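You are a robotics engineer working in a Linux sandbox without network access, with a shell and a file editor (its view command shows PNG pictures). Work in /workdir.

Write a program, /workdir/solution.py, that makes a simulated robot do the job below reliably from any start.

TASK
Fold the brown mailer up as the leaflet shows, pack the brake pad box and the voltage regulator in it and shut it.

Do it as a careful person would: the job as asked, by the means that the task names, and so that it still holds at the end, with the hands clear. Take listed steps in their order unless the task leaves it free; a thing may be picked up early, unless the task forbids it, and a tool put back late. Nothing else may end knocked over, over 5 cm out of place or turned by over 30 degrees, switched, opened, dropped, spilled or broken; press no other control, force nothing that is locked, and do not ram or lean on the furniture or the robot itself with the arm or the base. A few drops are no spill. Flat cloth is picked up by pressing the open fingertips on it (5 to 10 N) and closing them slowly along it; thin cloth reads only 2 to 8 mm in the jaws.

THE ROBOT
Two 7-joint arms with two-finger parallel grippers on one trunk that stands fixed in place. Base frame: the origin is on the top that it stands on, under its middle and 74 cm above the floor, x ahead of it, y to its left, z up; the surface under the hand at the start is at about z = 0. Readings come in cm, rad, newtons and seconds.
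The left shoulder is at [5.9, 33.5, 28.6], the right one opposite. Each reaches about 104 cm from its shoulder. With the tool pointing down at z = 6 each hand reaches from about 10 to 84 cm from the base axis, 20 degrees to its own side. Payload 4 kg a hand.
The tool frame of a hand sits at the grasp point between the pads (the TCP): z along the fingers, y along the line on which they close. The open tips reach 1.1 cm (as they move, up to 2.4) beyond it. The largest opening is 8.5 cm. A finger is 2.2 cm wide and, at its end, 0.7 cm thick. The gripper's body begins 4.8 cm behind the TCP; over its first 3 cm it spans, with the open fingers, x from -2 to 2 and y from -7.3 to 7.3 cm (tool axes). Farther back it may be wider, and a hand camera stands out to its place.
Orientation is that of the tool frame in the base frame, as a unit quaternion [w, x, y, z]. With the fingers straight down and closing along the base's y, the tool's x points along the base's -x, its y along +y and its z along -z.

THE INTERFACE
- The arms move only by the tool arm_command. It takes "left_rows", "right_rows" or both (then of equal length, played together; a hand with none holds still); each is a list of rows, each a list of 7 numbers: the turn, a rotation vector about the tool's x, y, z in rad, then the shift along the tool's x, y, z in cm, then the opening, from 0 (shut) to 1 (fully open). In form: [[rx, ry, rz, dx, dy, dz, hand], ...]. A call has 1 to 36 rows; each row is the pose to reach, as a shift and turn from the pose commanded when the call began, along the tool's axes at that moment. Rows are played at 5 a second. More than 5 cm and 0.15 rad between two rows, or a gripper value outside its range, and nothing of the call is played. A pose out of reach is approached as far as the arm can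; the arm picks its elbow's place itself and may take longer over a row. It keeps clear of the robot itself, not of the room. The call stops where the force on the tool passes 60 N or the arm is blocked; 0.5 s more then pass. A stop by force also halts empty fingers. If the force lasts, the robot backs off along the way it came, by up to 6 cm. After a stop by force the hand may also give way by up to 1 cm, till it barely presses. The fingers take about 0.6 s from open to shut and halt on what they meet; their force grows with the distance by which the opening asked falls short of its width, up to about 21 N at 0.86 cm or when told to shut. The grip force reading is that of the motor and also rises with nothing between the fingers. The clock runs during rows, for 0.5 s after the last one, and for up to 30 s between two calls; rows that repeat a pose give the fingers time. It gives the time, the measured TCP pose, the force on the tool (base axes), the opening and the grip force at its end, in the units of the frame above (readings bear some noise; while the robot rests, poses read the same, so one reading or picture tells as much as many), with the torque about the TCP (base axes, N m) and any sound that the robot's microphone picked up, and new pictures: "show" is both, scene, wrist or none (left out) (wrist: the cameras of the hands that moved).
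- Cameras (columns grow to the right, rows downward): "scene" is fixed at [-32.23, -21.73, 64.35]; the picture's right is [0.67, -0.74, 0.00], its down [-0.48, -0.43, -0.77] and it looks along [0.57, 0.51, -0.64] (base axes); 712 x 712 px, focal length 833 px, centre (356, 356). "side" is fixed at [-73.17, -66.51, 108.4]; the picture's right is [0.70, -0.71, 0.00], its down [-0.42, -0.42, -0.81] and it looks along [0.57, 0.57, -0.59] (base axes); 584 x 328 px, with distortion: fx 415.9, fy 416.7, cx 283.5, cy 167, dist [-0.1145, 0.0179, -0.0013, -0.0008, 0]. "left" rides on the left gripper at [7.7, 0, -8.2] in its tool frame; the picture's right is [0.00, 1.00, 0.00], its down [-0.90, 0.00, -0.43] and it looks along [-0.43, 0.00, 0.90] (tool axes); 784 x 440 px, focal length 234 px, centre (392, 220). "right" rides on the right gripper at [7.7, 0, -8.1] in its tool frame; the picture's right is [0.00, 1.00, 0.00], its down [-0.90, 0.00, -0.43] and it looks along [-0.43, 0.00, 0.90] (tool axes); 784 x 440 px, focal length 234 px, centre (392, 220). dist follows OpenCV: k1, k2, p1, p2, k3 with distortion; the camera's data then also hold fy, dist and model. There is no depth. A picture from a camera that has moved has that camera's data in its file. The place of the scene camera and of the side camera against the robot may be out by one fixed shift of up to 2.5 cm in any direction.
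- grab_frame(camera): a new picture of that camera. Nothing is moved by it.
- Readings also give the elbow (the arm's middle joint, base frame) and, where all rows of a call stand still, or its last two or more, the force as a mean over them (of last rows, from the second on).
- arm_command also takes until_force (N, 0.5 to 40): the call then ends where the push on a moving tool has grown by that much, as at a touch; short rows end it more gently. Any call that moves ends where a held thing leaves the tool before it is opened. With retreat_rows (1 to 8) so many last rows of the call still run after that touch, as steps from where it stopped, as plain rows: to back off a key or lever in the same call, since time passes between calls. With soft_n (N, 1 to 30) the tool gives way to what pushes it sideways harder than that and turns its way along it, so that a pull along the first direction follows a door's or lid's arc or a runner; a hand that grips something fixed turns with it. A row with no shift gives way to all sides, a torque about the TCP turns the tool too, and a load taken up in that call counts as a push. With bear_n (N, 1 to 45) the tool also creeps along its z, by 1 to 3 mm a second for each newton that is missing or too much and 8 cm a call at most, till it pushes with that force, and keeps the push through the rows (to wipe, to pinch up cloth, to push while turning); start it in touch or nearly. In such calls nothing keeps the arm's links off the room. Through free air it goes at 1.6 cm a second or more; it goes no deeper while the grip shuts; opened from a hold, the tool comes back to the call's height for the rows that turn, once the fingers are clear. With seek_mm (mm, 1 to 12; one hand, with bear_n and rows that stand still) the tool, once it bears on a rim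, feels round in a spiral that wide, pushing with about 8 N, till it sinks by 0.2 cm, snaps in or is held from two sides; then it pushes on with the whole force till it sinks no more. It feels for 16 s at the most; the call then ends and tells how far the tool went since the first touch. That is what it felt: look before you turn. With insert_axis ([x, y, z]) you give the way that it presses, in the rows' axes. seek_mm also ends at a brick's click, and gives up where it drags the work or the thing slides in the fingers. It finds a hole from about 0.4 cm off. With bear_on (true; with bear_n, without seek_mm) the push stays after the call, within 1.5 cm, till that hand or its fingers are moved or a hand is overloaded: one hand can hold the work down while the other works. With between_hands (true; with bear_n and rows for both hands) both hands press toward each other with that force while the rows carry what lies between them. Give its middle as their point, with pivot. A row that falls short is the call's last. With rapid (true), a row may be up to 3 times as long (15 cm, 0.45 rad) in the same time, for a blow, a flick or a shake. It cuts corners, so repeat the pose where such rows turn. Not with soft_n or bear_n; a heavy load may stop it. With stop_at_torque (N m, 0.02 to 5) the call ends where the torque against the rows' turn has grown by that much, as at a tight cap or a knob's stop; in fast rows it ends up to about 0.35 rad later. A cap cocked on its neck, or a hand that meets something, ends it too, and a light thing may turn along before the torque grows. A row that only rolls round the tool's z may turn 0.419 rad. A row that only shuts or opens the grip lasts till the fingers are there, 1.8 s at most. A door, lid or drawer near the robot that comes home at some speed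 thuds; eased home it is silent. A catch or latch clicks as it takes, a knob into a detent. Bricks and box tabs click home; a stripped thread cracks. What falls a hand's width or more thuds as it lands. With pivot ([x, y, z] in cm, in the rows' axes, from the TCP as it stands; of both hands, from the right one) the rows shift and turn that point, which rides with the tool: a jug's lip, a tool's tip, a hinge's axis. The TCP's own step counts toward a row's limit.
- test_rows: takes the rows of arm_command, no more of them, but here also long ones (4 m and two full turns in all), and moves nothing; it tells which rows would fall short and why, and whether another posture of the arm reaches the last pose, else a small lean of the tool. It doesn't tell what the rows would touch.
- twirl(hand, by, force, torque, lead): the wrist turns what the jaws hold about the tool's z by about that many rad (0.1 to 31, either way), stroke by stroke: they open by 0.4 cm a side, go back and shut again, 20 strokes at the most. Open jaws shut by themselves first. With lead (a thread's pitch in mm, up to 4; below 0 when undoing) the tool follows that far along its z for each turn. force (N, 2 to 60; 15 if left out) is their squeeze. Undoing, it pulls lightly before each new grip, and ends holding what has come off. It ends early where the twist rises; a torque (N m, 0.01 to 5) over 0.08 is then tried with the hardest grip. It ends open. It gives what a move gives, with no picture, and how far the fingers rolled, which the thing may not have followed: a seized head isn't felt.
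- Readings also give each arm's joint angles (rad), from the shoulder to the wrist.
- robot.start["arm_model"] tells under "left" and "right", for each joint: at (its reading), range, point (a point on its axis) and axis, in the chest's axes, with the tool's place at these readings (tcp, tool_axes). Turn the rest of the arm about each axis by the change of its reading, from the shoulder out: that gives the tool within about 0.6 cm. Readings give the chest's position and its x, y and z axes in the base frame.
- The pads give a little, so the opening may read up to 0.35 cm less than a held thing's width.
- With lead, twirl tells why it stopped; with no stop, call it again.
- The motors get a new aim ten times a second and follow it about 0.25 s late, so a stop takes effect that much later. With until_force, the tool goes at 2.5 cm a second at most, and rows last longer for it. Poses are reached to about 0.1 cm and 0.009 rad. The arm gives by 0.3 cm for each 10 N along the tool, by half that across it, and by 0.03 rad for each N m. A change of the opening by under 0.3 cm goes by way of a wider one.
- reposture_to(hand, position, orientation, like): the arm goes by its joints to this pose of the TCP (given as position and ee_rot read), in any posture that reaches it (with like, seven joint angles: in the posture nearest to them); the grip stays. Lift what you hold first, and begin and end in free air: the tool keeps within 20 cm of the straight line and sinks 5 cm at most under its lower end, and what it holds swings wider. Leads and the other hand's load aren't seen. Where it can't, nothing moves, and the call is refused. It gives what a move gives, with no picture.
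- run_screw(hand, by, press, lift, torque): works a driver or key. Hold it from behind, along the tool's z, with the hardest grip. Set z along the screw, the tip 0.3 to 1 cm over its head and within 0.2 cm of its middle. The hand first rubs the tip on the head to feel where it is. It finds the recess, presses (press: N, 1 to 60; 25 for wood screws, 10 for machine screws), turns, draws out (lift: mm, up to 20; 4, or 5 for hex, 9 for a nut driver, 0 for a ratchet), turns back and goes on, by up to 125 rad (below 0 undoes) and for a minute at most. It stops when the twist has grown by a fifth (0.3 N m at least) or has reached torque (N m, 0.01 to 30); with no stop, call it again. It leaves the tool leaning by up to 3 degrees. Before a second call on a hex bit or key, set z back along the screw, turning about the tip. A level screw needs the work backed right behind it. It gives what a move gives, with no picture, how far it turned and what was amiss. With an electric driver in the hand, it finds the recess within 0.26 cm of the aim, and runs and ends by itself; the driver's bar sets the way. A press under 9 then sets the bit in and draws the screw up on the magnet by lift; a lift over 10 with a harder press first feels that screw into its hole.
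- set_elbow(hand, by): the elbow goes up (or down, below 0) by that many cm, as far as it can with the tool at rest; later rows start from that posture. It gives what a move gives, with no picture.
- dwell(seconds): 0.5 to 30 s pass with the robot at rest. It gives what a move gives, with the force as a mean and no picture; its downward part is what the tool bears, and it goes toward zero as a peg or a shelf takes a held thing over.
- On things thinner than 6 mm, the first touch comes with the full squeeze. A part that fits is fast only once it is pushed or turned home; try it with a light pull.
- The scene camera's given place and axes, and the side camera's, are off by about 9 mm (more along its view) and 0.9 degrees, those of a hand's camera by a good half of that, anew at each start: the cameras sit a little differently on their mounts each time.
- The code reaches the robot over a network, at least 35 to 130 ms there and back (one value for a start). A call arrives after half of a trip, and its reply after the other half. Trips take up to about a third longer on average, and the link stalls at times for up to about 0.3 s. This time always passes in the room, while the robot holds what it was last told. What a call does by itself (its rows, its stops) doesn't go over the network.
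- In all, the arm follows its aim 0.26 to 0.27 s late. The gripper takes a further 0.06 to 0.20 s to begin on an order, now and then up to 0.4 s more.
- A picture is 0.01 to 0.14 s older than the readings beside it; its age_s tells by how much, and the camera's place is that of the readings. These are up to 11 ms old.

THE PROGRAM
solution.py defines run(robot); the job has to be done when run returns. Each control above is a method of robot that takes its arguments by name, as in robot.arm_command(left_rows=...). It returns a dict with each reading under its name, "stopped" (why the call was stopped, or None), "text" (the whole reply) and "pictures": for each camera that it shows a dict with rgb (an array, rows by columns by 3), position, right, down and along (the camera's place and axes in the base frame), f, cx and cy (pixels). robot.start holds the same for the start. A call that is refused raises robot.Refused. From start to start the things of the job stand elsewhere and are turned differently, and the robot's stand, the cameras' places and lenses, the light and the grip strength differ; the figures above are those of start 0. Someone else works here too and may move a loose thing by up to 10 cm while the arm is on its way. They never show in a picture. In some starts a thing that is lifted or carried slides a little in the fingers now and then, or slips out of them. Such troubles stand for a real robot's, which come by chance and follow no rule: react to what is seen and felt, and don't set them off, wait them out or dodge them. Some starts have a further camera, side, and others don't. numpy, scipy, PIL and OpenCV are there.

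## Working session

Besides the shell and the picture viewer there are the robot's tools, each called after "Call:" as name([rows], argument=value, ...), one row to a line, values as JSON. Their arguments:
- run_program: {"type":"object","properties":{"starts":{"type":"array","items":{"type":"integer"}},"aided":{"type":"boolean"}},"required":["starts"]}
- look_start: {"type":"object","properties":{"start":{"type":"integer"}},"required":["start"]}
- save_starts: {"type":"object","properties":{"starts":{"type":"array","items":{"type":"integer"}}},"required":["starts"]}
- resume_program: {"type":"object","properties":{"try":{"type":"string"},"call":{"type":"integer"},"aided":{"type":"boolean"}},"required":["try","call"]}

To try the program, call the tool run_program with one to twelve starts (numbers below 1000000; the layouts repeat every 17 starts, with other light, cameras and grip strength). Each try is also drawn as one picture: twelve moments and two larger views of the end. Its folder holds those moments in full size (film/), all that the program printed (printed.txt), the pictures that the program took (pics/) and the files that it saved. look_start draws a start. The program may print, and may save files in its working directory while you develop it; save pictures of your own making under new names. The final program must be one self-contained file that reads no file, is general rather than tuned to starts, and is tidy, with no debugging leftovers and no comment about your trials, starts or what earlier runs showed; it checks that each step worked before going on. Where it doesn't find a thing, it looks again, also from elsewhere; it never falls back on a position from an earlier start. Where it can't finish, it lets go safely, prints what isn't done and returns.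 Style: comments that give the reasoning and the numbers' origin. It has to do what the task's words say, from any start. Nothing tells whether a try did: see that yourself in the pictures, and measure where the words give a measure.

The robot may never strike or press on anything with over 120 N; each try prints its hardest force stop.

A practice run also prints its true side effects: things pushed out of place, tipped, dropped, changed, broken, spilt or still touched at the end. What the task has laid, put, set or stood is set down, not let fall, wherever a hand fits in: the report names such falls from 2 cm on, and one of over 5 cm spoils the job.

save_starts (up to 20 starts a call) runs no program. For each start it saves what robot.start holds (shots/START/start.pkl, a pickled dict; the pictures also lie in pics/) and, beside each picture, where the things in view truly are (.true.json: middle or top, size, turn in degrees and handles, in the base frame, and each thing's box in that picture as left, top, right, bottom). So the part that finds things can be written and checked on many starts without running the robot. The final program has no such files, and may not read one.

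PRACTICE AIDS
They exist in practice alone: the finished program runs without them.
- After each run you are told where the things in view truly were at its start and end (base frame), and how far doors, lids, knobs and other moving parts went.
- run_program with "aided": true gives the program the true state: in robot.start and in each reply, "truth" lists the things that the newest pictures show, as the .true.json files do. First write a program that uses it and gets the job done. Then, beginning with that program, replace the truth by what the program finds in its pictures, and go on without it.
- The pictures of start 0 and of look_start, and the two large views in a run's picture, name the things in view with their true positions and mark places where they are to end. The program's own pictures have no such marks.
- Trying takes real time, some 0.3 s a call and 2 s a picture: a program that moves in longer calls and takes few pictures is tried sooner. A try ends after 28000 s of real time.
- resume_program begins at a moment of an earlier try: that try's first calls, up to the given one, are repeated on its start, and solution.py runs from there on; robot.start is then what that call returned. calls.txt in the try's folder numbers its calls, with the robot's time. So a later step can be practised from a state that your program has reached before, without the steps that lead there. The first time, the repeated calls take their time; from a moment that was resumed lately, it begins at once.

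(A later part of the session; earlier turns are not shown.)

```bash
cd /workdir/dev && cat steps.py | head -c 29000
```

```text
# ---------------------------------------------------------------------------------------------------------------
# The job.

TRIES = 4


class Item:
    def __init__(self, name, width, matcher):
        self.name, self.width, self.matcher = name, width, matcher
        self.place = self.spot = None


def require(condition, otherwise):
    if not condition:
        raise Trouble(otherwise)


def within(points, place, xs, half_width):
    x, y, _ = np.moveaxis(place.local(points), -1, 0)
    return (xs[0] < x) & (x < xs[1]) & (abs(y) < half_width)


class Job:
    def __init__(self, robot):
        self.bot = Robot(robot)
        self.cameras = {"scene": Camera(1.5, 0.02), "left": Camera(0.5, 0.01), "right": Camera(0.5, 0.01)}
        self.state = dict(dict.fromkeys(CREASES, 0.0), x=18, y=30, yaw=0)
        self.items = [Item("brake pad box", 4.8, brake_box_match), Item("voltage regulator", 4.4, regulator_match)]
        self.holds = {}
        self.loads = {}
        self.clicks_before = {}
        self.work = self.leaflet = None

    @property
    def box(self):
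        return Place(self.state["x"], self.state["y"], self.state["yaw"])

    # Looking.

    def view(self, camera):
        picture = self.bot.io.grab_frame(camera=camera)["pictures"][camera]
        return View(picture, self.cameras[camera], np.vstack([TRUNK, *map(self.bot.balls, HANDS)]))

    def views_from(self, hand, stations):
        poses = [Pose([x, y, 20], down(side), OPEN) for x, y, side in stations]
        self.bot.travel(hand, poses)
        views = []
        for pose in poses:
            self.bot.move(hand, [pose, pose])
            views.append(self.view(hand))
        self.bot.park(hand)
        return views

    def overview(self):
        x, y = np.clip(self.box.x, 26, 32), self.box.y
        return (self.views_from("right", [(x - 4, min(y - 15, 22), -EY)]) + self.views_from("left", [(x + 4, y + 17, EY)])
                + [self.view("scene")])

    def look(self, views=None, **ranges):
        """Find the mailer anew; gives the state as seen. `ranges` are the creases whose angles are in doubt."""
        views = views or [self.view(camera) for camera in self.cameras]
        doubt = {**dict.fromkeys(CREASES, 3), **dict.fromkeys(ranges, 10), "x": 2, "y": 2, "yaw": 6}
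        seen, quality = fit_outline(views, search_angles(views, self.state, ranges), doubt)
        if quality < 0.7:
            other = search_place(views, self.state, 14, 40)
            other = fit_outline(views, search_angles(views, other, ranges), doubt)
            seen, quality = max((seen, quality), other, key=lambda fit: fit[1])
        require(quality > 0.3, "the mailer is not to be seen as it should be")
        self.state.update({k: seen[k] for k in ("x", "y", "yaw", *ranges)})
        return seen

    def survey(self):
        for hand in HANDS:
            self.bot.park(hand, OPEN)
        scene = self.view("scene")
        self.state = search_place([scene], self.state, 36, 60)
        y = self.state["y"]
        near = min(y, 25)
        right = self.views_from("right", [(22, near - 10, -EY), (22, near + 2, EY), (30, near - 28, -EX)])
        left = self.views_from("left", [(31, y + 18, -EX), (31, y + 6, -EY)])
        views = [scene] + right + left
        self.state = search_place(right + left, self.state, 8, 12)
        self.state, quality = fit_outline(views, self.state, {"x": 3, "y": 3, "yaw": 10}, self.cameras.values())
        require(quality > 0.6, "the flat mailer is not to be seen")
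        score, self.leaflet = find_leaflet(right + left, y)
        require(score > 0.4, "the leaflet is not to be seen")
        for item in self.items:
            score, item.place = find_item(right + left, item.matcher, (28, y), 45)
            require(score > 0.36, f"the {item.name} is not to be seen")
        self.plan_places(views)

    def plan_places(self, views):
        points = grid((10, 62), (-35, 85), PITCH, 0.3)
        taken = np.float32(bare_table(views, points) < 0.4)
        taken = cv2.morphologyEx(taken, cv2.MORPH_OPEN, np.ones((5, 5)))
        taken[within(points, self.items[0].place, (-6, 6), 4)] = 0
        self.work = Place(28.3, 17.5, 0)
        taken[within(points, self.work, (-14, 8), 25) | within(points, self.work, (-14, 12), 17)] = 1
        taken[within(points, self.leaflet, (-3, 25), 26)] = 1
        away = np.linalg.norm(points - self.work(vec(6, -29, 0)), axis=2)
        for item in self.items:
            cost = 150 * mean_under(taken, rectangle(-5.8, 5.8, 4, 0)[0]) + away + 1000 * ((away > 18) | (points[..., 0] < 30))
            item.spot = Place(*points.reshape(-1, 3)[cost.argmin(), :2], 0)
            taken[within(points, item.spot, (-5, 5), 4)] = 1

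    def clearance(self, pose):
        """Room between the hand and the robot's fixed parts or the leaflet, which leans back by 28 degrees."""
        balls = hand_balls(pose)
        x, y, z = self.leaflet.local(balls[:, :3]).T
        leaflet = np.max([z * sin(28) - x * cos(28), abs(y) - 22, z - 27], 0)
        trunk = (cdist(balls[:, :3], TRUNK[:, :3]) - TRUNK[:, 3]).min(1) - 1
        return (np.minimum(leaflet, trunk) - balls[:, 3]).min()

    def choose(self, hand, options):
        """The first of the lists of poses that the arm reaches well and freely, else the best."""
        def merit(poses):
            clear = min(1.5, *map(self.clearance, poses)) / 10
            return min(clear, self.bot.ways(hand, poses)[0][0]) if clear > -0.1 else clear - 1

        merits = []
        for poses in options:
            merits.append(merit(poses))
            if merits[-1] > 0.14:
                break
        return int(np.argmax(merits))

    # The two items.

    def spot_item(self, item, hand):
        """Find the item from the hand over it; where that fails, from higher up and from all round."""
        last = item.place
        for shift in ((0, 0, 0), (5, 0, 9), (0, 8, 0), (0, -16, 0)):
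            if any(shift):
                self.bot.move(hand, [self.bot.aim[hand].moved(vec(*shift))] * 3)
            score, place = find_item([self.view(hand)], item.matcher, last.o, 20 if any(shift) else 12)
            if score > (0.25 if np.linalg.norm(place.o - last.o) < 3 else 0.42):
                item.place = place
                return
        item.place = None
        raise Trouble(f"the {item.name} is not to be seen")

    def search_item(self, item):
        y = self.work.y
        views = (self.views_from("right", [(24, y - 22, -EY), (26, y - 4, -EY)])
                 + self.views_from("left", [(33, y + 8, -EX), (31, y + 26, -EX)]))
        score, place = find_item(views, item.matcher, self.work.o, 40)
        require(score > 0.42, f"the {item.name} is not to be seen")
        item.place = place

    def pick(self, item, hand, goals, leans):
        """Take the item so that it can be set at one of the goals. Gives the hand's pose there."""
        def route(grip, goal):
            low = item.place(grip)
            return [low.moved(9 * EZ, OPEN), low, low.moved(8 * EZ), goal.moved(8 * EZ), goal]

        bot = self.bot
        for _ in range(6):
            options = [(item_grip(item.width + 1.8, flip, lean), goal) for lean in leans for flip in (0, 180)
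                       for goal in goals(lean)]
            grip, goal = options[self.choose(hand, [route(*option) for option in options])]
            bot.travel(hand, route(grip, goal))
            last = item.place
            self.spot_item(item, hand)
            if np.linalg.norm(item.place.o - last.o) > 2 or abs(sin(item.place.yaw - last.yaw)) > 0.25:
                continue
            low = item.place(Place(0, 0, 180 * (cos(item.place.yaw - last.yaw) < 0))(grip))
            bot.move(hand, [low.moved(7 * EZ)] * 3)
            bot.move(hand, low, 0.5, until_force=5)
            if bot.aim[hand].p[2] < low.p[2] + 0.4:
                bot.move(hand, [bot.aim[hand].moved(gap=0)] * 4, 1.5)
                if abs(bot.pose(hand).gap - item.width) < 0.4:
                    self.loads[hand] = bot.aim[hand]
                    return goal
            self.let_go(hand, OPEN)
        raise Trouble(f"the {item.name} could not be gripped")

    def set_down(self, hand, goal, height):
        bot = self.bot
        up = bot.aim[hand].moved(EZ * max(0, goal.p[2] + height - bot.aim[hand].p[2]))
        bot.move(hand, [up, goal.moved(height * EZ), goal.moved(1.2 * EZ)], 2.5, holding=True)
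        require(not bot.move(hand, goal.moved(-0.7 * EZ), 0.2, until_force=4), "the table is not felt under the load")
        self.let_go(hand, bot.pose(hand).gap + 2)
        del self.loads[hand]

    def set_aside(self, item, height=1.6):
        bot = self.bot
        if item.place is None:
            self.search_item(item)
        hand = "left" if item.place.y > 24 else "right"
        if hand == "left":
            bot.shift("right", vec(-3, -25, 2))
        goal = self.pick(item, hand, lambda lean: [item.spot(item_grip(0, flip, lean)) for flip in (0, 180)],
                         (0, 14, -14, 28, -28, 40))
        self.set_down(hand, goal, height)
        item.place = item.spot
        bot.park("right")

    def pack(self, item, side):
        bot, hand = self.bot, "right"
        self.release()
        grip, tilt = item_grip(0), turn(side * EX, 22)
        inside = Pose(vec(0.3, side * 1.5, CARD + 0.05) + tilt @ (grip.p + side * item.width / 2 * EY), tilt @ grip.R, 0)
        if item.place is None:
            self.search_item(item)
        if self.packed(item):
            return
        if np.linalg.norm(item.place.o - item.spot.o) > 12:
            self.set_aside(item, 9)
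        self.pick(item, hand, lambda lean: [self.box(inside)], [0])
        seat = self.seat(item)
        bot.move(hand, [bot.aim[hand].moved(10 * EZ)] + [self.box(inside).moved(9 * EZ)] * 3, 2.5, holding=True)
        self.look()
        goal = self.box(inside.moved((seat * (abs(seat) < 0.8) - self.seat(item, seat)) * EX))
        bot.move(hand, [goal.moved(8 * EZ)] * 3, holding=True)
        bot.move(hand, goal, 0.5, until_force=4, holding=True)
        require(bot.aim[hand].p[2] < goal.p[2] + 2.6, f"the {item.name} does not go in")
        goal = bot.aim[hand]
        loose = goal.moved(side * 0.4 * goal.R[:, 1], item.width + 1.2)
        bot.move(hand, [goal.moved(gap=item.width - 0.5), loose, loose, loose, loose.back(9)], 1)
        del self.loads[hand]
        item.place = Place(*self.box(vec(0.3, side * 3.6, 0))[:2], self.box.yaw)
        bot.move(hand, [item.place(item_grip(OPEN)).moved(vec(2, 0, 12))] * 3)
        self.spot_item(item, hand)
        bot.park(hand)
        require(self.packed(item), f"the {item.name} is not in the mailer")

    def packed(self, item):
        return within(item.place.o, self.box, (1 - HALF_X, HALF_X - 1), HALF_Y - 1)

    def seat(self, item, otherwise=0):
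        """How far the held item sits off the middle of the fingers, along its length."""
        view = self.view("right").relative(self.bot.pose("right"), item_grip(0))
        score, place = find_item([view], item.matcher, (0, 0), 1)
        return place.x if score > 0.2 and abs(place.y) < 0.6 and abs(place.x) < 3 else otherwise

    # Holding the mailer.

    def approach(self, hand, poses, **ranges):
        """Go to the first of the poses, which are in the mailer's frame, and see that it is still there."""
        for _ in range(3):
            before = self.box
            self.bot.travel(hand, before(poses))
            self.look(**ranges)
            for other, pose in self.holds.items():
                require(self.box(pose).distance(self.bot.pose(other)) < 2.5, "the mailer has moved under the hand")
            if np.linalg.norm(self.box(poses[0]).p - before(poses[0]).p) < 2.5:
                return self.bot.move(hand, self.box(poses[0]))
        raise Trouble("the mailer does not stay in its place")

    def bear(self, hand, pose, force):
        bot = self.bot
        bot.move(hand, pose.moved(0.4 * EZ), 0.5, until_force=6)
        require(bot.aim[hand].p[2] < pose.p[2] + 1.2, "something is in the way of the hand")
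        bot.move(hand, [pose.moved(0.3 * EZ)] * 8, bear_n=force, bear_on=True, insert_axis=(pose.R.T @ -EZ).tolist())
        require(np.linalg.norm(bot.force(hand)) > force / 2, "the hand does not bear on the mailer")

    def hold(self, hand, pose, force):
        if hand not in self.holds or self.holds[hand].distance(pose) > 0:
            self.release()
            self.approach(hand, [pose.moved(8 * EZ), pose])
            self.holds[hand] = pose
            self.bear(hand, self.box(pose), force)

    def release(self):
        for hand in self.holds:
            self.bot.lift(hand, 2)
            self.bot.park(hand)
        self.holds = {}

    def pinch(self, hand, pose):
        """Shut the fingers on one layer of card."""
        bot = self.bot
        bot.move(hand, [pose.moved(gap=bot.aim[hand].gap), pose.moved(gap=0.8)] + [pose.moved(gap=0)] * 3, 0.8)
        require(bot.pose(hand).gap > 0.12, "the fingers have missed the card")

    def let_go(self, hand, gap=4.0, back=3):
        a = self.bot.aim[hand].moved(gap=gap)
        self.bot.move(hand, [a, a, a, a.back(back)], 1.5)
        self.bot.park(hand)

    def draw_back(self):
        """Drag the flat blank away from the leaflet till a finger fits behind its far end."""
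        def room():
            return -self.leaflet.local(self.box(PANELS["tuck"].corners))[:, 0].max()

        for _ in range(4):
            if room() > 2.6:
                return
            self.hold("right", leaning_hold(14.5), 12)
            self.bot.shift("right", -1.3 * (3.5 - room()) * EX, 0.5, bear_n=12,
                           insert_axis=(self.bot.aim["right"].R.T @ -EZ).tolist())
            self.release()
            self.look()
        raise Trouble("the mailer's far end is too near the leaflet")

    def straighten(self):
        """Slide the mailer to the place of work by its front wall."""
        grip = tip_at([-HALF_X, -3.5, 3.5], down(-EY), 0)
        for _ in range(3):
            off = self.work.local(self.box.o)
            if -0.6 < off[0] < 1 and abs(off[1]) < 1.2 and abs(self.box.yaw - self.work.yaw) < 4:
                return
            self.release()
            self.approach("right", [grip.moved(5 * EZ, 4.5), grip])
            self.pinch("right", self.box(grip))
            self.bot.move("right", self.work(grip), 1.0, 0.06)
            self.state.update(x=self.work.x, y=self.work.y, yaw=self.work.yaw)
            self.let_go("right")
            self.look()
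        raise Trouble("the mailer does not come to the place of work")

    # Folding.

    def raise_flap(self, hand, name, c, length, later, gap, slope, preload):
        def at(height, r, slope=slope, depth=0, roll=0, yaw=8):
            return self.box(c.push(np.degrees(height / length), r, gap, slope, depth, roll, yaw))

        def push():
            return bot.force(hand) @ self.box.R @ c.out

        def catch_edge(force):
            c.hinge = hinge
            start = at(0, length + 0.9)
            bot.move(hand, [start.moved(1.8 * EZ), start.moved(1.1 * EZ), start.moved(0.6 * EZ)])
            bot.move(hand, start.moved(-0.5 * EZ), 0.1, until_force=3)
            c.hinge = c.hinge + (bot.aim[hand].p - start.p) * EZ
            bot.move(hand, [at(0, length + 0.8), at(0, length - 1.2)], 0.15, until_force=5)
            r = length + (bot.aim[hand].p - at(0, length).p) @ self.box.R @ c.out - 0.03 * force
            for _ in range(5):
                bot.move(hand, [at(0, r)] * 5, 0.2)
                if push() > force - 1.2:
                    break
                r -= 0.055 * (force - push())
            c.hinge = c.hinge + (bot.pose(hand).p - at(0, length).p) @ self.box.R @ c.out * c.out
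            return r - (c.hinge - hinge) @ c.out

        def lift(r):
            top = at(1.9, r) if short else at(1.1, r, roll=20)
            bot.move(hand, [at(0.3, r), at(1.1, r), top], 0.4 if short else 0.25, 0.07)
            if push() < 3:
                return False
            if short:
                bot.move(hand, [at(2.7, r), at(3.4, r), at(1.5, length + 0.9), at(0.3, length + 0.9)], 0.4)
            else:
                bot.move(hand, [at(1.5, r, 70, 0, 20, 0), at(1.7, r, 50, 0, 20, 0)], 0.25, 0.07)
            return True

        bot, hinge, short = self.bot, c.hinge, length <= WALL
        start = self.box.local(at(0, length + 0.9))
        self.approach(hand, [start.moved(8 * EZ), start] + later)
        if length * sin(self.state[name]) > 2:
            bot.move(hand, at(0.4, length + 0.9), 1.5)
        else:
            require(any(lift(catch_edge(preload + more)) for more in (0, 0, 2, -1, 3, 1)),
                    f"the edge of the {name} slips off the finger")
        if short:
            bot.move(hand, at(0.05, length + 0.9, yaw=0))
            bot.move(hand, [at(0.05, length - 0.5, yaw=0)] * 3
                     + [at(height, length - 0.5, depth=1, yaw=0) for height in (2, 3, 3.8)], 0.3)
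        else:
            bot.move(hand, at(2.2, length - 0.2, 50, 0.7, 20, 0), 0.25, 0.07)
        c.hinge = c.hinge * [1, 1, 0] + hinge * EZ

    def back_wall(self):
        def plate(back, lid, slope, pull=0.0):
            return c.pinch(slope, 2.75, WALL * way(back) + (LID + pull) * way(lid) - (WALL + LID) * EX)

        def presser(angle):
            return self.box(Crease([HALF_X, -2, MID], EX, EX).poke(angle, 5.4, 66))

        bot, far = self.bot, self.work
        near = Place(11, far.y, 0)
        c = Crease([HALF_X + WALL + LID, 0, MID], EX, -EY)
        self.draw_back()
        self.hold("right", leaning_hold(14.5), 25)
        later = near([plate(0, 0, 70), plate(70, 70, 72)]) + far([plate(110, 110, 95), plate(172, 110, 104)])
        self.raise_flap("left", "tuck", c, TUCK, [self.box.local(pose) for pose in later], 5.0, 84, 9)
        edge = TUCK - 0.65
        bot.move("left", self.box([c.push(angle, r, 5, slope) for angle, r, slope in (
            (42, edge - 0.1, 78), (48, edge - 0.1, 70), (56, edge - 0.2, 64), (72, edge - 0.5, 64), (80, 2.75, 64))]), 0.6)
        bot.move("left", self.box([c.push(80, 2.75, 3, 64), c.push(74, 2.75, 1, 68)] + [plate(0, 0, 70)] * 4), 0.35)
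        require(bot.pose("left").gap > 0.12, "the tuck flap did not come up")

        c.hinge[0] = HALF_X + WALL + LID
        bot.lift("right", 2)
        bot.move("right", near(leaning_hold(-1, 20)).moved(2 * EZ))
        bot.move("left", near(plate(0, 0, 70)), 1.0, 0.06, holding=True)
        self.state.update(x=near.x, y=near.y, yaw=near.yaw, tuck=70)
        self.look()
        self.bear("right", self.box(leaning_hold(-1, 20)), 25)
        pressed = bot.pose("right")
        bot.move("left", self.box([plate(a, a, max(66, a), np.interp(a, (30, 60), (0.5, 0.1)))
                                   for a in (0, 0, 0, 3, 6, *range(10, 75, 5))]), 1, holding=True)
        bot.move("left", self.box(plate(74, 74, 100)), 1, holding=True)
        bot.lift("right", 0.9)
        bot.move("right", pressed.moved(0.25 * EZ, OPEN))
        bot.move_both({"left": [far(plate(78, 78, 105).moved(2.5 * EX))],
                       "right": [far(leaning_hold(-1)).moved(0.25 * EZ)]}, 1.0, holding=True)
        self.bear("right", far(leaning_hold(-1)), 20)
        self.state.update({"x": far.x, "y": far.y, "yaw": far.yaw, "back wall": 70, "lid": 6, "tuck": 30})
        self.look(**{"back wall": (55, 85)})

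        bot.move("left", self.box([plate(a, a, s) for a, s in ((80, 102), (90, 100), (100, 97), (112, 95))]), 1)
        bot.lift("right", 2)
        self.holds = {}
        a = bot.aim["right"]
        bot.move("right", [a.moved(vec(0, -20, 0), OPEN), Pose(a.p + vec(4, -24, 8), down(-EX), 0)])
        beside, above = presser(128).moved(vec(1, -22, 5)), presser(128).moved(vec(1, 0, 3))
        bot.travel("right", [beside, presser(128), presser(175)])
        bot.move("left", self.box([plate(122, 122, 99), plate(132, 132, 104)]), 1, holding=True)
        bot.move("right", [above, presser(122)], 2)
        for pushed, back, lid in ((132, 131, 131), (148, 142, 127), (164, 152, 119), (180, 160, 112), (184, 162, 111)):
            bot.move_both({"left": [self.box(plate(back, lid, 104))], "right": [presser(pushed)]}, 0.3)
        bot.move_both({"left": self.box([plate(back, lid, 104) for back, lid in ((150, 117), (140, 120), (132, 116))]),
                       "right": [presser(angle) for angle in (158, 140, 120)]})
        bot.move("right", [above, beside], 2)
        bot.move("left", self.box([plate(120, 103, 96), plate(100, 83, 82), plate(83, 68, 74)]), 1)
        self.let_go("left", 3.5)
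        bot.park("right")
        self.state.update({"back wall": 82, "lid": -19, "tuck": 4, "left back ear": -29, "right back ear": -29})

    def hold_floor(self, hand):
        self.straighten()
        spot, force = ([2.3, 7.5, CARD], 40) if hand == "left" else ([1.5, -7.5, CARD], 30)
        self.hold(hand, tip_at(spot, down(-EX), OPEN), force)

    def front_wall(self):
        def sweep():
            return [c.push(a, WALL - 0.1, 0, np.interp(a, (60, 150), (86, 64)), 1.0) for a in range(40, 181, 10)]

        bot, c = self.bot, Crease([-HALF_X, -2.2, MID], -EX, -EX)
        self.hold("left", tip_at([2.3, 7.5, CARD], down(-EX), OPEN), 40)
        self.raise_flap("right", "front wall", c, WALL, sweep(), 0, 89, 11)
        path = self.box(sweep())
        bot.move("right", path[:8] + path[7:8] * 3, 0.7)
        require(bot.force("right") @ self.box.R @ c.out > 1, "the front wall has slipped off the finger")
        bot.move("right", path[8:] + path[-1:] * 4, 0.35)
        bot.move("right", path[:2:-1], 1.5)
        bot.shift("right", 8 * EZ)
        self.state.update({"front wall": 90, "left front ear": -40, "right front ear": -40})
        self.look(**{"front wall": (0, 110)})
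        bot.park("right")
        require(self.state["front wall"] > 70, "the front wall does not stand")

    def double_over(self, hand, name, sweep, squeeze, leave):
        bot = self.bot
        bot.move(hand, self.box(sweep), 0.8)
        bot.move(hand, self.box(squeeze), 0.35)
        layers = bot.pose(hand).gap / CARD
        bot.move(hand, self.box(leave), 0.4)
        require(layers > 1.5, f"the {name} did not fold")
        self.state[name] = 90

    def ear(self, hand, end):
        name = f"{hand} {end} ear"
        self.hold_floor(OTHER[hand])
        paths = ear_path(SIDE[hand], 1 if end == "back" else -1, 78 if name == "right front ear" else 30,
                         min(self.state[name], -10))
        self.approach(hand, [paths[0][0].moved(4 * EZ)] + sum(paths, []))
        self.double_over(hand, name, *paths)
        self.bot.park(hand)

    def side_wall(self, hand):
        bot, side = self.bot, SIDE[hand]
        if hand == "left":
            self.hold_floor("right")
        else:
            self.hold("left", tip_at([-0.2, 4.8, CARD + 0.2], turn(EY, 4) @ turn(EX, -10) @ down(EY), 0), 35)
        clicks = self.clicks_before.setdefault(hand, bot.clicks)
        creases = [f"{hand} {part}" for part in ("outer wall", "wall top", "inner wall")]
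        if self.state[creases[1]] + self.state[creases[2]] > 50:
            roll = [astride(side, *a) for a in ROLL_AGAIN]
            self.approach(hand, [roll[0].moved(5 * EZ)] + roll)
        else:
            c = Crease([2.5, side * HALF_Y, MID], side * EY, -side * EY, side)
            rising = rising_path(c, side) + [astride(side, *a, shut=True) for a in ROLL[:2]]
            roll = [astride(side, *a) for a in ROLL[1:2] * 2 + ROLL[1:]]
            self.raise_flap(hand, creases[0], c, SIDE_FLAP, rising + roll, 0, 90, 8.5)
            bot.move(hand, self.box(rising), 0.8, 0.1)
        bot.move(hand, self.box(roll), 0.4)
        squeeze, top = (self.box(astride(side, (8.3, z), (9, z), shut=True)) for z in (1.2, WALL + CARD))
        for gap in (1.5, 1.1, 0.7, 0.35, 0):
            bot.move(hand, [squeeze.moved(gap=gap)] * 4, 0.3)
            layers = bot.pose(hand).gap / CARD
            if gap < 0.5 and layers < 4:
                break
        loose = squeeze.moved(gap=min(OPEN, layers * CARD + 0.9))
        bot.move(hand, [loose, loose, loose, loose.moved(7 * EZ)], 1)
        require(layers > 2, f"the {hand} side wall did not roll over")
        self.state.update(zip(creases, (52, 45, 60)))
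        require(layers < 4, f"the {hand} side wall has jammed")
        bot.move(hand, [top.moved(1.6 * EZ)] * 3, 0.5)
        bot.move(hand, top.moved(-0.7 * EZ), 0.15, until_force=16)
        bot.lift(hand, 2)
        bot.park(hand)
        require(bot.clicks > clicks, f"the {hand} side wall's tab did not click home")
        self.state.update({**dict.fromkeys(creases, 90), "front wall": 85, "back wall": 84})

    def take_tuck(self, hand):
        """Pinch the tuck flap from the side, as it stands."""
        def grip():
            back, lid, tuck = (self.state[name] for name in ranges)
            return tuck_grip(SIDE[hand], back + lid, tuck, back, 5.5)

        ranges = {"back wall": (80, 95), "lid": (-35, 70), "tuck": (-30, 80)}
        self.release()
        self.straighten()
        self.approach(hand, [grip().back(8), grip(), tuck_grip(SIDE[hand], 80, 0)] + sum(wing_path(SIDE[hand], 80), []),
                      **ranges)
        self.bot.move(hand, self.box(grip().back(6)))
        self.pinch(hand, self.box(grip()))

    def wings(self):
        bot = self.bot
        self.take_tuck("right")
        bot.move("right", self.box(tuck_grip(-1, 80, 0)), 1)
        self.state.update({"back wall": 88, "lid": -8, "tuck": 0})
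        paths, grip = wing_path(1, 80), tuck_grip(1, 80, 0, gap=3)
        self.approach("left", sum(paths, []) + [grip, tuck_grip(1, 100, 45), tuck_grip(1, 120, 92)])
        self.double_over("left", "left wing", *paths)
        bot.move("left", self.box([grip.back(6.5), grip]), 1.5)
        self.pinch("left", self.box(grip))
        loose = bot.aim["right"].moved(gap=3)
        bot.move("right", [loose, loose, loose, loose.back(11)], 1.5)
        self.double_over("right", "right wing", *wing_path(-1, 80))
        bot.park("right")

    def close_lid(self):
        bot = self.bot
        bot.move("left", self.box([tuck_grip(1, 80 + 42 * t, 90 * t, 90) for t in np.linspace(0, 1, 12)]), 1)
        self.state.update({"back wall": 90, "lid": 32, "tuck": 90})
        wide = fork(122, 5.5, 37, OPEN, 0.9)
        way_in = [fork(lid, 5.8, 43, 5.7) for lid in (124, 130, 140, 147, 151, 155)]
        over = [fork(lid, 5.8, angle, gap) for lid, angle, gap in (
            (159, 36, 5.7), (163, 25, 6.1), (167, 14, 7), (172, 5, 7.8), (179, -4, 7.8))]
        home = [over[-1].moved(2.5 * EZ), fork(180, 1.8, 0, 0, 3), fork(180, 1.8, 0, 0, 3), fork(180, 1.8, 0, 0, 0.3)]
        self.approach("right", [wide.back(5), wide] + way_in + over + home)
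        box = self.box
        bot.move("right", box(wide), 0.7)
        bot.move("right", [box(fork(122, 5.5, 38, 7.1))] * 3, 1)
        loose = bot.aim["left"].moved(0.3 * box.R @ way(122), 0.8)
        bot.move("left", [loose] * 4, 1)
        bot.move("left", loose.back(8), 1)
        bot.move("left", box([prop(1.8, 12, 7), prop(1.8, 0.5, 3)]), 1.5)
        bot.move("left", box(prop(0, 0.5, 3)), 0.3)
        bot.move("right", [box(pose) for pose in way_in + over + home for _ in range(5)], 1)
        bot.move("right", [box(home[-1])] * 8, bear_n=10)
        bot.lift("right", 8)
        bot.move("left", box([prop(1.8, 0.5, 3), prop(1.8, 12, 7)]), 1.5)
        bot.park("left")
        self.state.update({"lid": 90, "front wall": 87})
        self.look(lid=(20, 95))
        bot.park("right")
        require(self.state["lid"] > 82, "the lid has sprung open")

    def shut(self):
        self.wings()
        self.close_lid()

    def steps(self):
        """(what it is, how it is done, the creases that are in doubt if it fails)"""
        bent = (0, 100)
        steps = [("look at the table", self.survey, None)]
        steps += [(f"set the {item.name} aside", partial(self.set_aside, item), {}) for item in self.items]
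        steps += [("fold up the back wall", self.back_wall, {"back wall": bent, "tuck": (0, 70)}),
                  ("fold up the front wall", self.front_wall, {"front wall": bent})]
        steps += [(f"fold in the {hand} {end} ear", partial(self.ear, hand, end), {f"{hand} {end} ear": (-50, 100)})
                  for hand in ("right", "left") for end in ("front", "back")]
        steps += [(f"roll over the {hand} side wall", partial(self.side_wall, hand), 
                   {f"{hand} {part}": bent for part in ("outer wall", "wall top", "inner wall")}) for hand in HANDS]
        steps += [(f"pack the {item.name}", partial(self.pack, item, side), {}) for item, side in zip(self.items, (1, -1))]
        return steps + [("shut the lid", self.shut, {"lid": (-35, 95), "tuck": (-30, 95)})]

    def withdraw(self):
        """Let go safely: a held item is set down, and each hand backs ou
```

```bash
cd /workdir/dev && tail -c +28900 steps.py; cat paths.py; cat B; cat L; cat ed.py
```

```text
)]

    def withdraw(self):
        """Let go safely: a held item is set down, and each hand backs out along its fingers, the holding one last."""
        bot = self.bot
        for hand in sorted(HANDS, key=lambda hand: hand in self.holds):
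            with suppress(Trouble, bot.io.Refused):
                gap = bot.pose(hand).gap
                if hand in self.loads and bot.aim[hand].gap == 0 and gap > 1:
                    self.set_down(hand, self.loads[hand], 10)
                elif bot.aim[hand].p[2] < PARK[hand][2] - 0.5:
                    self.let_go(hand, min(OPEN, gap + 1.5) if gap > 0.12 else 0, 7)
            with suppress(Trouble, bot.io.Refused):
                bot.park(hand)
        self.holds, self.loads = {}, {}

    def attempt(self, name, step, doubts):
        for again in range(TRIES):
            try:
                if again and doubts is not None:
                    self.look(self.overview(), **doubts)
                step()
                return True
            except (Trouble, self.bot.io.Refused) as trouble:
                print(f"Trying to {name}: {trouble}")
                self.withdraw()
        return False


def run(robot):
    job = Job(robot)
    steps = job.steps()
    while steps and job.attempt(*steps[0]):
        steps.pop(0)
    print("Not done: " + "; ".join(step[0] for step in steps) if steps else "The mailer is folded, packed and shut.")


# ---------------------------------------------------------------------------------------------------------------
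# Paths of the hands, in the mailer's frame.

def way(angle):
    """The direction `angle` degrees up from the mailer's x."""
    return vec(cos(angle), 0, sin(angle))


class Crease:
    """Poses of a gripper at a flap; the crease runs through `hinge`, the flat flap lies toward `out`."""

    def __init__(self, hinge, out, camera, sense=1):
        self.hinge, self.out, self.sense = np.asarray(hinge, float), out, sense
        self.axis = np.cross(out, EZ)
        self.R = down(camera)

    def way(self, angle):
        return cos(angle) * self.out + sin(angle) * EZ

    def tool(self, slope):
        return turn(self.axis, slope - 90) @ self.R

    def push(self, angle, r, gap=5.0, slope=84, depth=0.0, roll=0, yaw=0):
        """The outer pad, or the side of the shut fingers, on the flap's edge, the tip `depth` beyond it."""
        point = self.hinge + r * self.way(angle) + MID * self.way(angle - 90) - depth * self.way(max(angle, slope))
        Q = turn(self.axis, slope - 90) @ turn(EZ, self.sense * yaw) @ turn(self.out, self.sense * roll)
        aside = -self.sense * (1.1 if gap else 0.7) * self.axis
        return tip_at(point + aside, Q @ self.R, gap, Q @ ((gap / 2 or -1.1) * self.out + aside))

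    def poke(self, angle, r, slope):
        """Shut tips on the flap's outer face, touching it with the corner that is nearer to it."""
        clear = MID + 1.1 * abs(cos(angle - slope))
        return tip_at(self.hinge + r * self.way(angle) + clear * self.way(angle - 90), self.tool(slope), 0)

    def pinch(self, slope, r, shift=0):
        return tip_at(self.hinge + shift + r * self.way(slope), self.tool(slope), 0)


def leaning_hold(x, lean=33):
    return tip_at([x, 0, CARD + 1.1 * sin(lean)], turn(EY, -lean) @ down(-EX), OPEN)


SQUEEZE = [(3.0, 3.0, 0.4), (2.6, -1.5, 0.4), (2.6, -1.5, -0.8), (2.4, -0.5, -2), (2.0, -0.3, -3.3), (1.0, -0.2, -3.5)]


def ear_path(side, end, slope, rest):
    out, inward = side * EY, -end * EX
    R = turn(side * EX, slope - 90) @ down(-out)
    hinge = vec(end * (HALF_X + MID), side * EAR_Y, 1.8)
    thick = 1.1 * sin(slope)

    def from_side(a, y, roll=0):
        return tip_at(hinge + a * inward + y * out, turn(R[:, 2], side * end * roll) @ R, 0)

    def from_above(angle):
        point = hinge + turn(EZ, side * end * angle) @ (3.9 * out - thick * inward)
        return tip_at(point, turn(EZ, side * end * (max(angle, -25) - 90)) @ R, 0)

    def jaws(a, b, y):
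        return tip_at(hinge + (a + b) / 2 * inward + (y + thick) * out + thick * EZ * np.clip(-y, 0, 1), R, a - b)

    if slope < 45:
        first = from_side(4.67 * sin(rest) - 2.1, 2.6, 45)
        sweep = [first.back(4), first] + [from_side(*a) for a in ((-1.2, 3.5, 20), (0.6, 3.6), (2, 3), (3, 2))]
    else:
        first = from_above(rest - 20)
        sweep = [first.moved(6 * EZ), first] + [from_above(a) for a in range(-20, 81, 20)]
    squeeze = [jaws(*a) for a in SQUEEZE + 4 * [(0.4, 0.4, -3.5)]]
    leave = [jaws(*a) for a in 4 * [(1.1, -0.3, -3.5)] + [(2.6, 0.1, -2.8), (3, 0.1, -0.5), (3, 0, 2)]]
    return sweep, squeeze, leave + [leave[-1].back(6)]


def rising_path(c, side):
    path = []
    for angle, depth, spin in ((15, 1.4, 0), (35, 1.6, 0), (50, 1.6, 0), (60, 1.6, 0), (70, 1.8, 30), (80, 1.8, 60),
                               (90, 1.8, 90)):
        a = c.push(angle, SIDE_FLAP - 0.1, 0, 50, depth)
        path.append(Pose(a.p - spin / 90 * 1.5 * EX, turn(a.R[:, 2], side * spin) @ a.R, 0))
    return path


def astride(side, inner, outer, shut=False):
    a, b = (vec(1, side * y, z) for y, z in (inner, outer))
    tilt = np.degrees(np.arctan2(inner[1] - outer[1], outer[0] - inner[0]))
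    R = turn(EY, 4 * (side > 0)) @ turn(side * EX, -tilt) @ down(-EX)
    return tip_at(a, R, 0) if shut else tip_at((a + b) / 2, R, np.linalg.norm(a - b))


ROLL = [((7.7, 10.3), (11.9, 6.8)), ((6.1, 9.4), (10.3, 5.9)), ((5.1, 8), (9.3, 5)), ((4.8, 6.8), (9.1, 4.8)),
        ((5, 4.9), (9.05, 3.8)), ((5.4, 3), (9.1, 2.3)), ((6, 1.7), (9.1, 1.3)), ((6.8, 1.3), (9.1, 1.2))]
ROLL_AGAIN = [((9.8, 10.4), (15.2, 4)), ((7.2, 10), (12, 4.4)), ((5.1, 8.5), (9.3, 5))] + ROLL[3:]


def lid_point(lid, u, back=88):
    return vec(HALF_X, 0, MID) + WALL * way(back) + u * way(lid)


def tuck_grip(side, lid, tuck, back=88, gap=0):
    along = way(lid + tuck)
    R = np.column_stack([along, np.cross(-side * EY, along), -side * EY])
    return tip_at(lid_point(lid, LID, back) + 4.0 * along + side * 4.4 * EY, R, 0).moved(gap=gap)


def wing_path(side, lid):
    out, up = side * EY, way(lid)
    R = np.column_stack([up, np.cross(-out, up), -out])

    def jaws(a, b, y):
        return tip_at(lid_point(lid, 5.8) + (a + b) / 2 * way(lid + 90) + (WING_Y + y) * out, R, a - b)

    sweep = [jaws(a, a, y) for a, y in ((-1.8, 8), (-1.8, 4.2), (0.6, 4.1), (2, 3.5), (3, 2.2))]
    squeeze = [jaws(*a) for a in SQUEEZE + 4 * [(0.3, 0.3, -3.5)]]
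    leave = [jaws(*a) for a in 4 * [(1.1, -0.3, -3.5)] + [(4.5, -0.4, -3.0), (5.6, -0.4, -0.5), (5.6, -0.4, 3)]]
    return sweep, squeeze, leave


def fork(lid, a, angle, gap, clear=0.0):
    """The rear fingertip on the lid, `a` from the tuck's crease; the front one `angle` below the lid's plane."""
    rear = lid_point(lid, LID - a, 91) + (MID + clear) * way(lid - 90)
    return tip_at(rear + gap / 2 * way(lid + angle), turn(EY, 180 - lid - angle) @ down(-EY), gap)


def prop(x, y, z):
    return tip_at([HALF_X + MID + 1.1 + x, y, z], turn(EZ, -12) @ turn(EX, -50) @ down(-EX), 0)


def item_grip(gap, flip=0, lean=0):
    """In an item's frame."""
    R = turn(EZ, flip) @ turn(EY, lean) @ down(-EX)
    return tip_at([0, 0, 0.6 + 0.5 * abs(sin(lean))], R, 4.5).moved(gap=gap)
#!/usr/bin/env python3
# B [o] [from=RUN:CALL] [upto=text] : build ../solution.py with the development hooks
import sys,glob,base64,py_compile
d='/workdir/dev/'; s=''.join(open(d+f+'.py').read() for f in ('core','sight','paths','steps','dbg'))
for a in sys.argv[1:]:
    if a=='o': s+='OVERRIDE=True\n'
    elif a.startswith('upto='): s+=f'UPTO={a[5:]!r}\n'
    elif a.startswith('from='):
        r,c=a[5:].split(':'); s+=f"FROM={base64.b64encode(open(f'/workdir/runs/{r}/step{int(c):04d}.pkl','rb').read())!r}\n"
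    else: s+=open(d+a).read()
open('/workdir/solution.py','w').write(s); py_compile.compile('/workdir/solution.py',doraise=True)
#!/usr/bin/env python3
# L [RUN[_startN]] [a:b] : summary of the logs, or all lines of calls a..b
import sys,glob,re
a=sys.argv[1:]; last=sorted(glob.glob('/workdir/runs/*'))[-1].split('/')[-1][:3]
run=a.pop(0) if a and ':' not in a[0] else last
if run.startswith('s'): run=last+'_start'+run[1:]
for d in sorted(glob.glob(f'/workdir/runs/{run}') or glob.glob(f'/workdir/runs/{run}_*')):
    L=[re.sub(r' \| ?$','',re.sub(' +',' ',l.rstrip())) for l in open(d+'/log.txt')]; print('==',d[14:])
    if a:
        lo,hi=map(int,a[0].split(':')); n=0
        for l in L:
            m=re.match(r'(STEP)? (\d+) ',l); n=int(m[2]) if m else n
            if lo<=n<=hi and not re.match(r' \d+ (park|travel|views_from|approach):[^|]*w[\d.]+ *$',l): print(l[:230])
        continue
    E=[(max(abs(float(m[3])),abs(float(m[4])),abs(float(m[5]))/6),m[1]) for l in L for m in [re.match(r' (\d+) LOOK q(\[.*\]).* ERR (\S+) (\S+) (\S+)',l)] if m]
    Q=[(max(eval(m[2])),m[1]) for l in L for m in [re.match(r' (\d+) LOOK q(\[.*?\])',l)] if m]
    print(' steps',*[l.split()[1] for l in L if l.startswith('STEP')],'| worst looks',[(round(e,2),c) for e,c in sorted(E)[-3:]],sorted(Q)[:3])
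    for i,l in enumerate(L):
        if l.startswith(('PRINT','END','Traceback','REPOSTURE')) or 'Error' in l or 'out of reach' in l or 'STOP' in l and 'left the tool' not in l: print(l[:230])
def sub(f,*pairs):
    f='/workdir/dev/'+f+'.py'; s=open(f).read()
    for a,b in zip(pairs[::2],pairs[1::2]):
        assert s.count(a)==1,(s.count(a),a)
        s=s.replace(a,b)
    open(f,'w').write(s)
def swap(f,start,end,new):
    f='/workdir/dev/'+f+'.py'; s=open(f).read(); a=s.index(start); b=s.index(end,a+1) if end else len(s)
    open(f,'w').write(s[:a]+new+s[b:])
```

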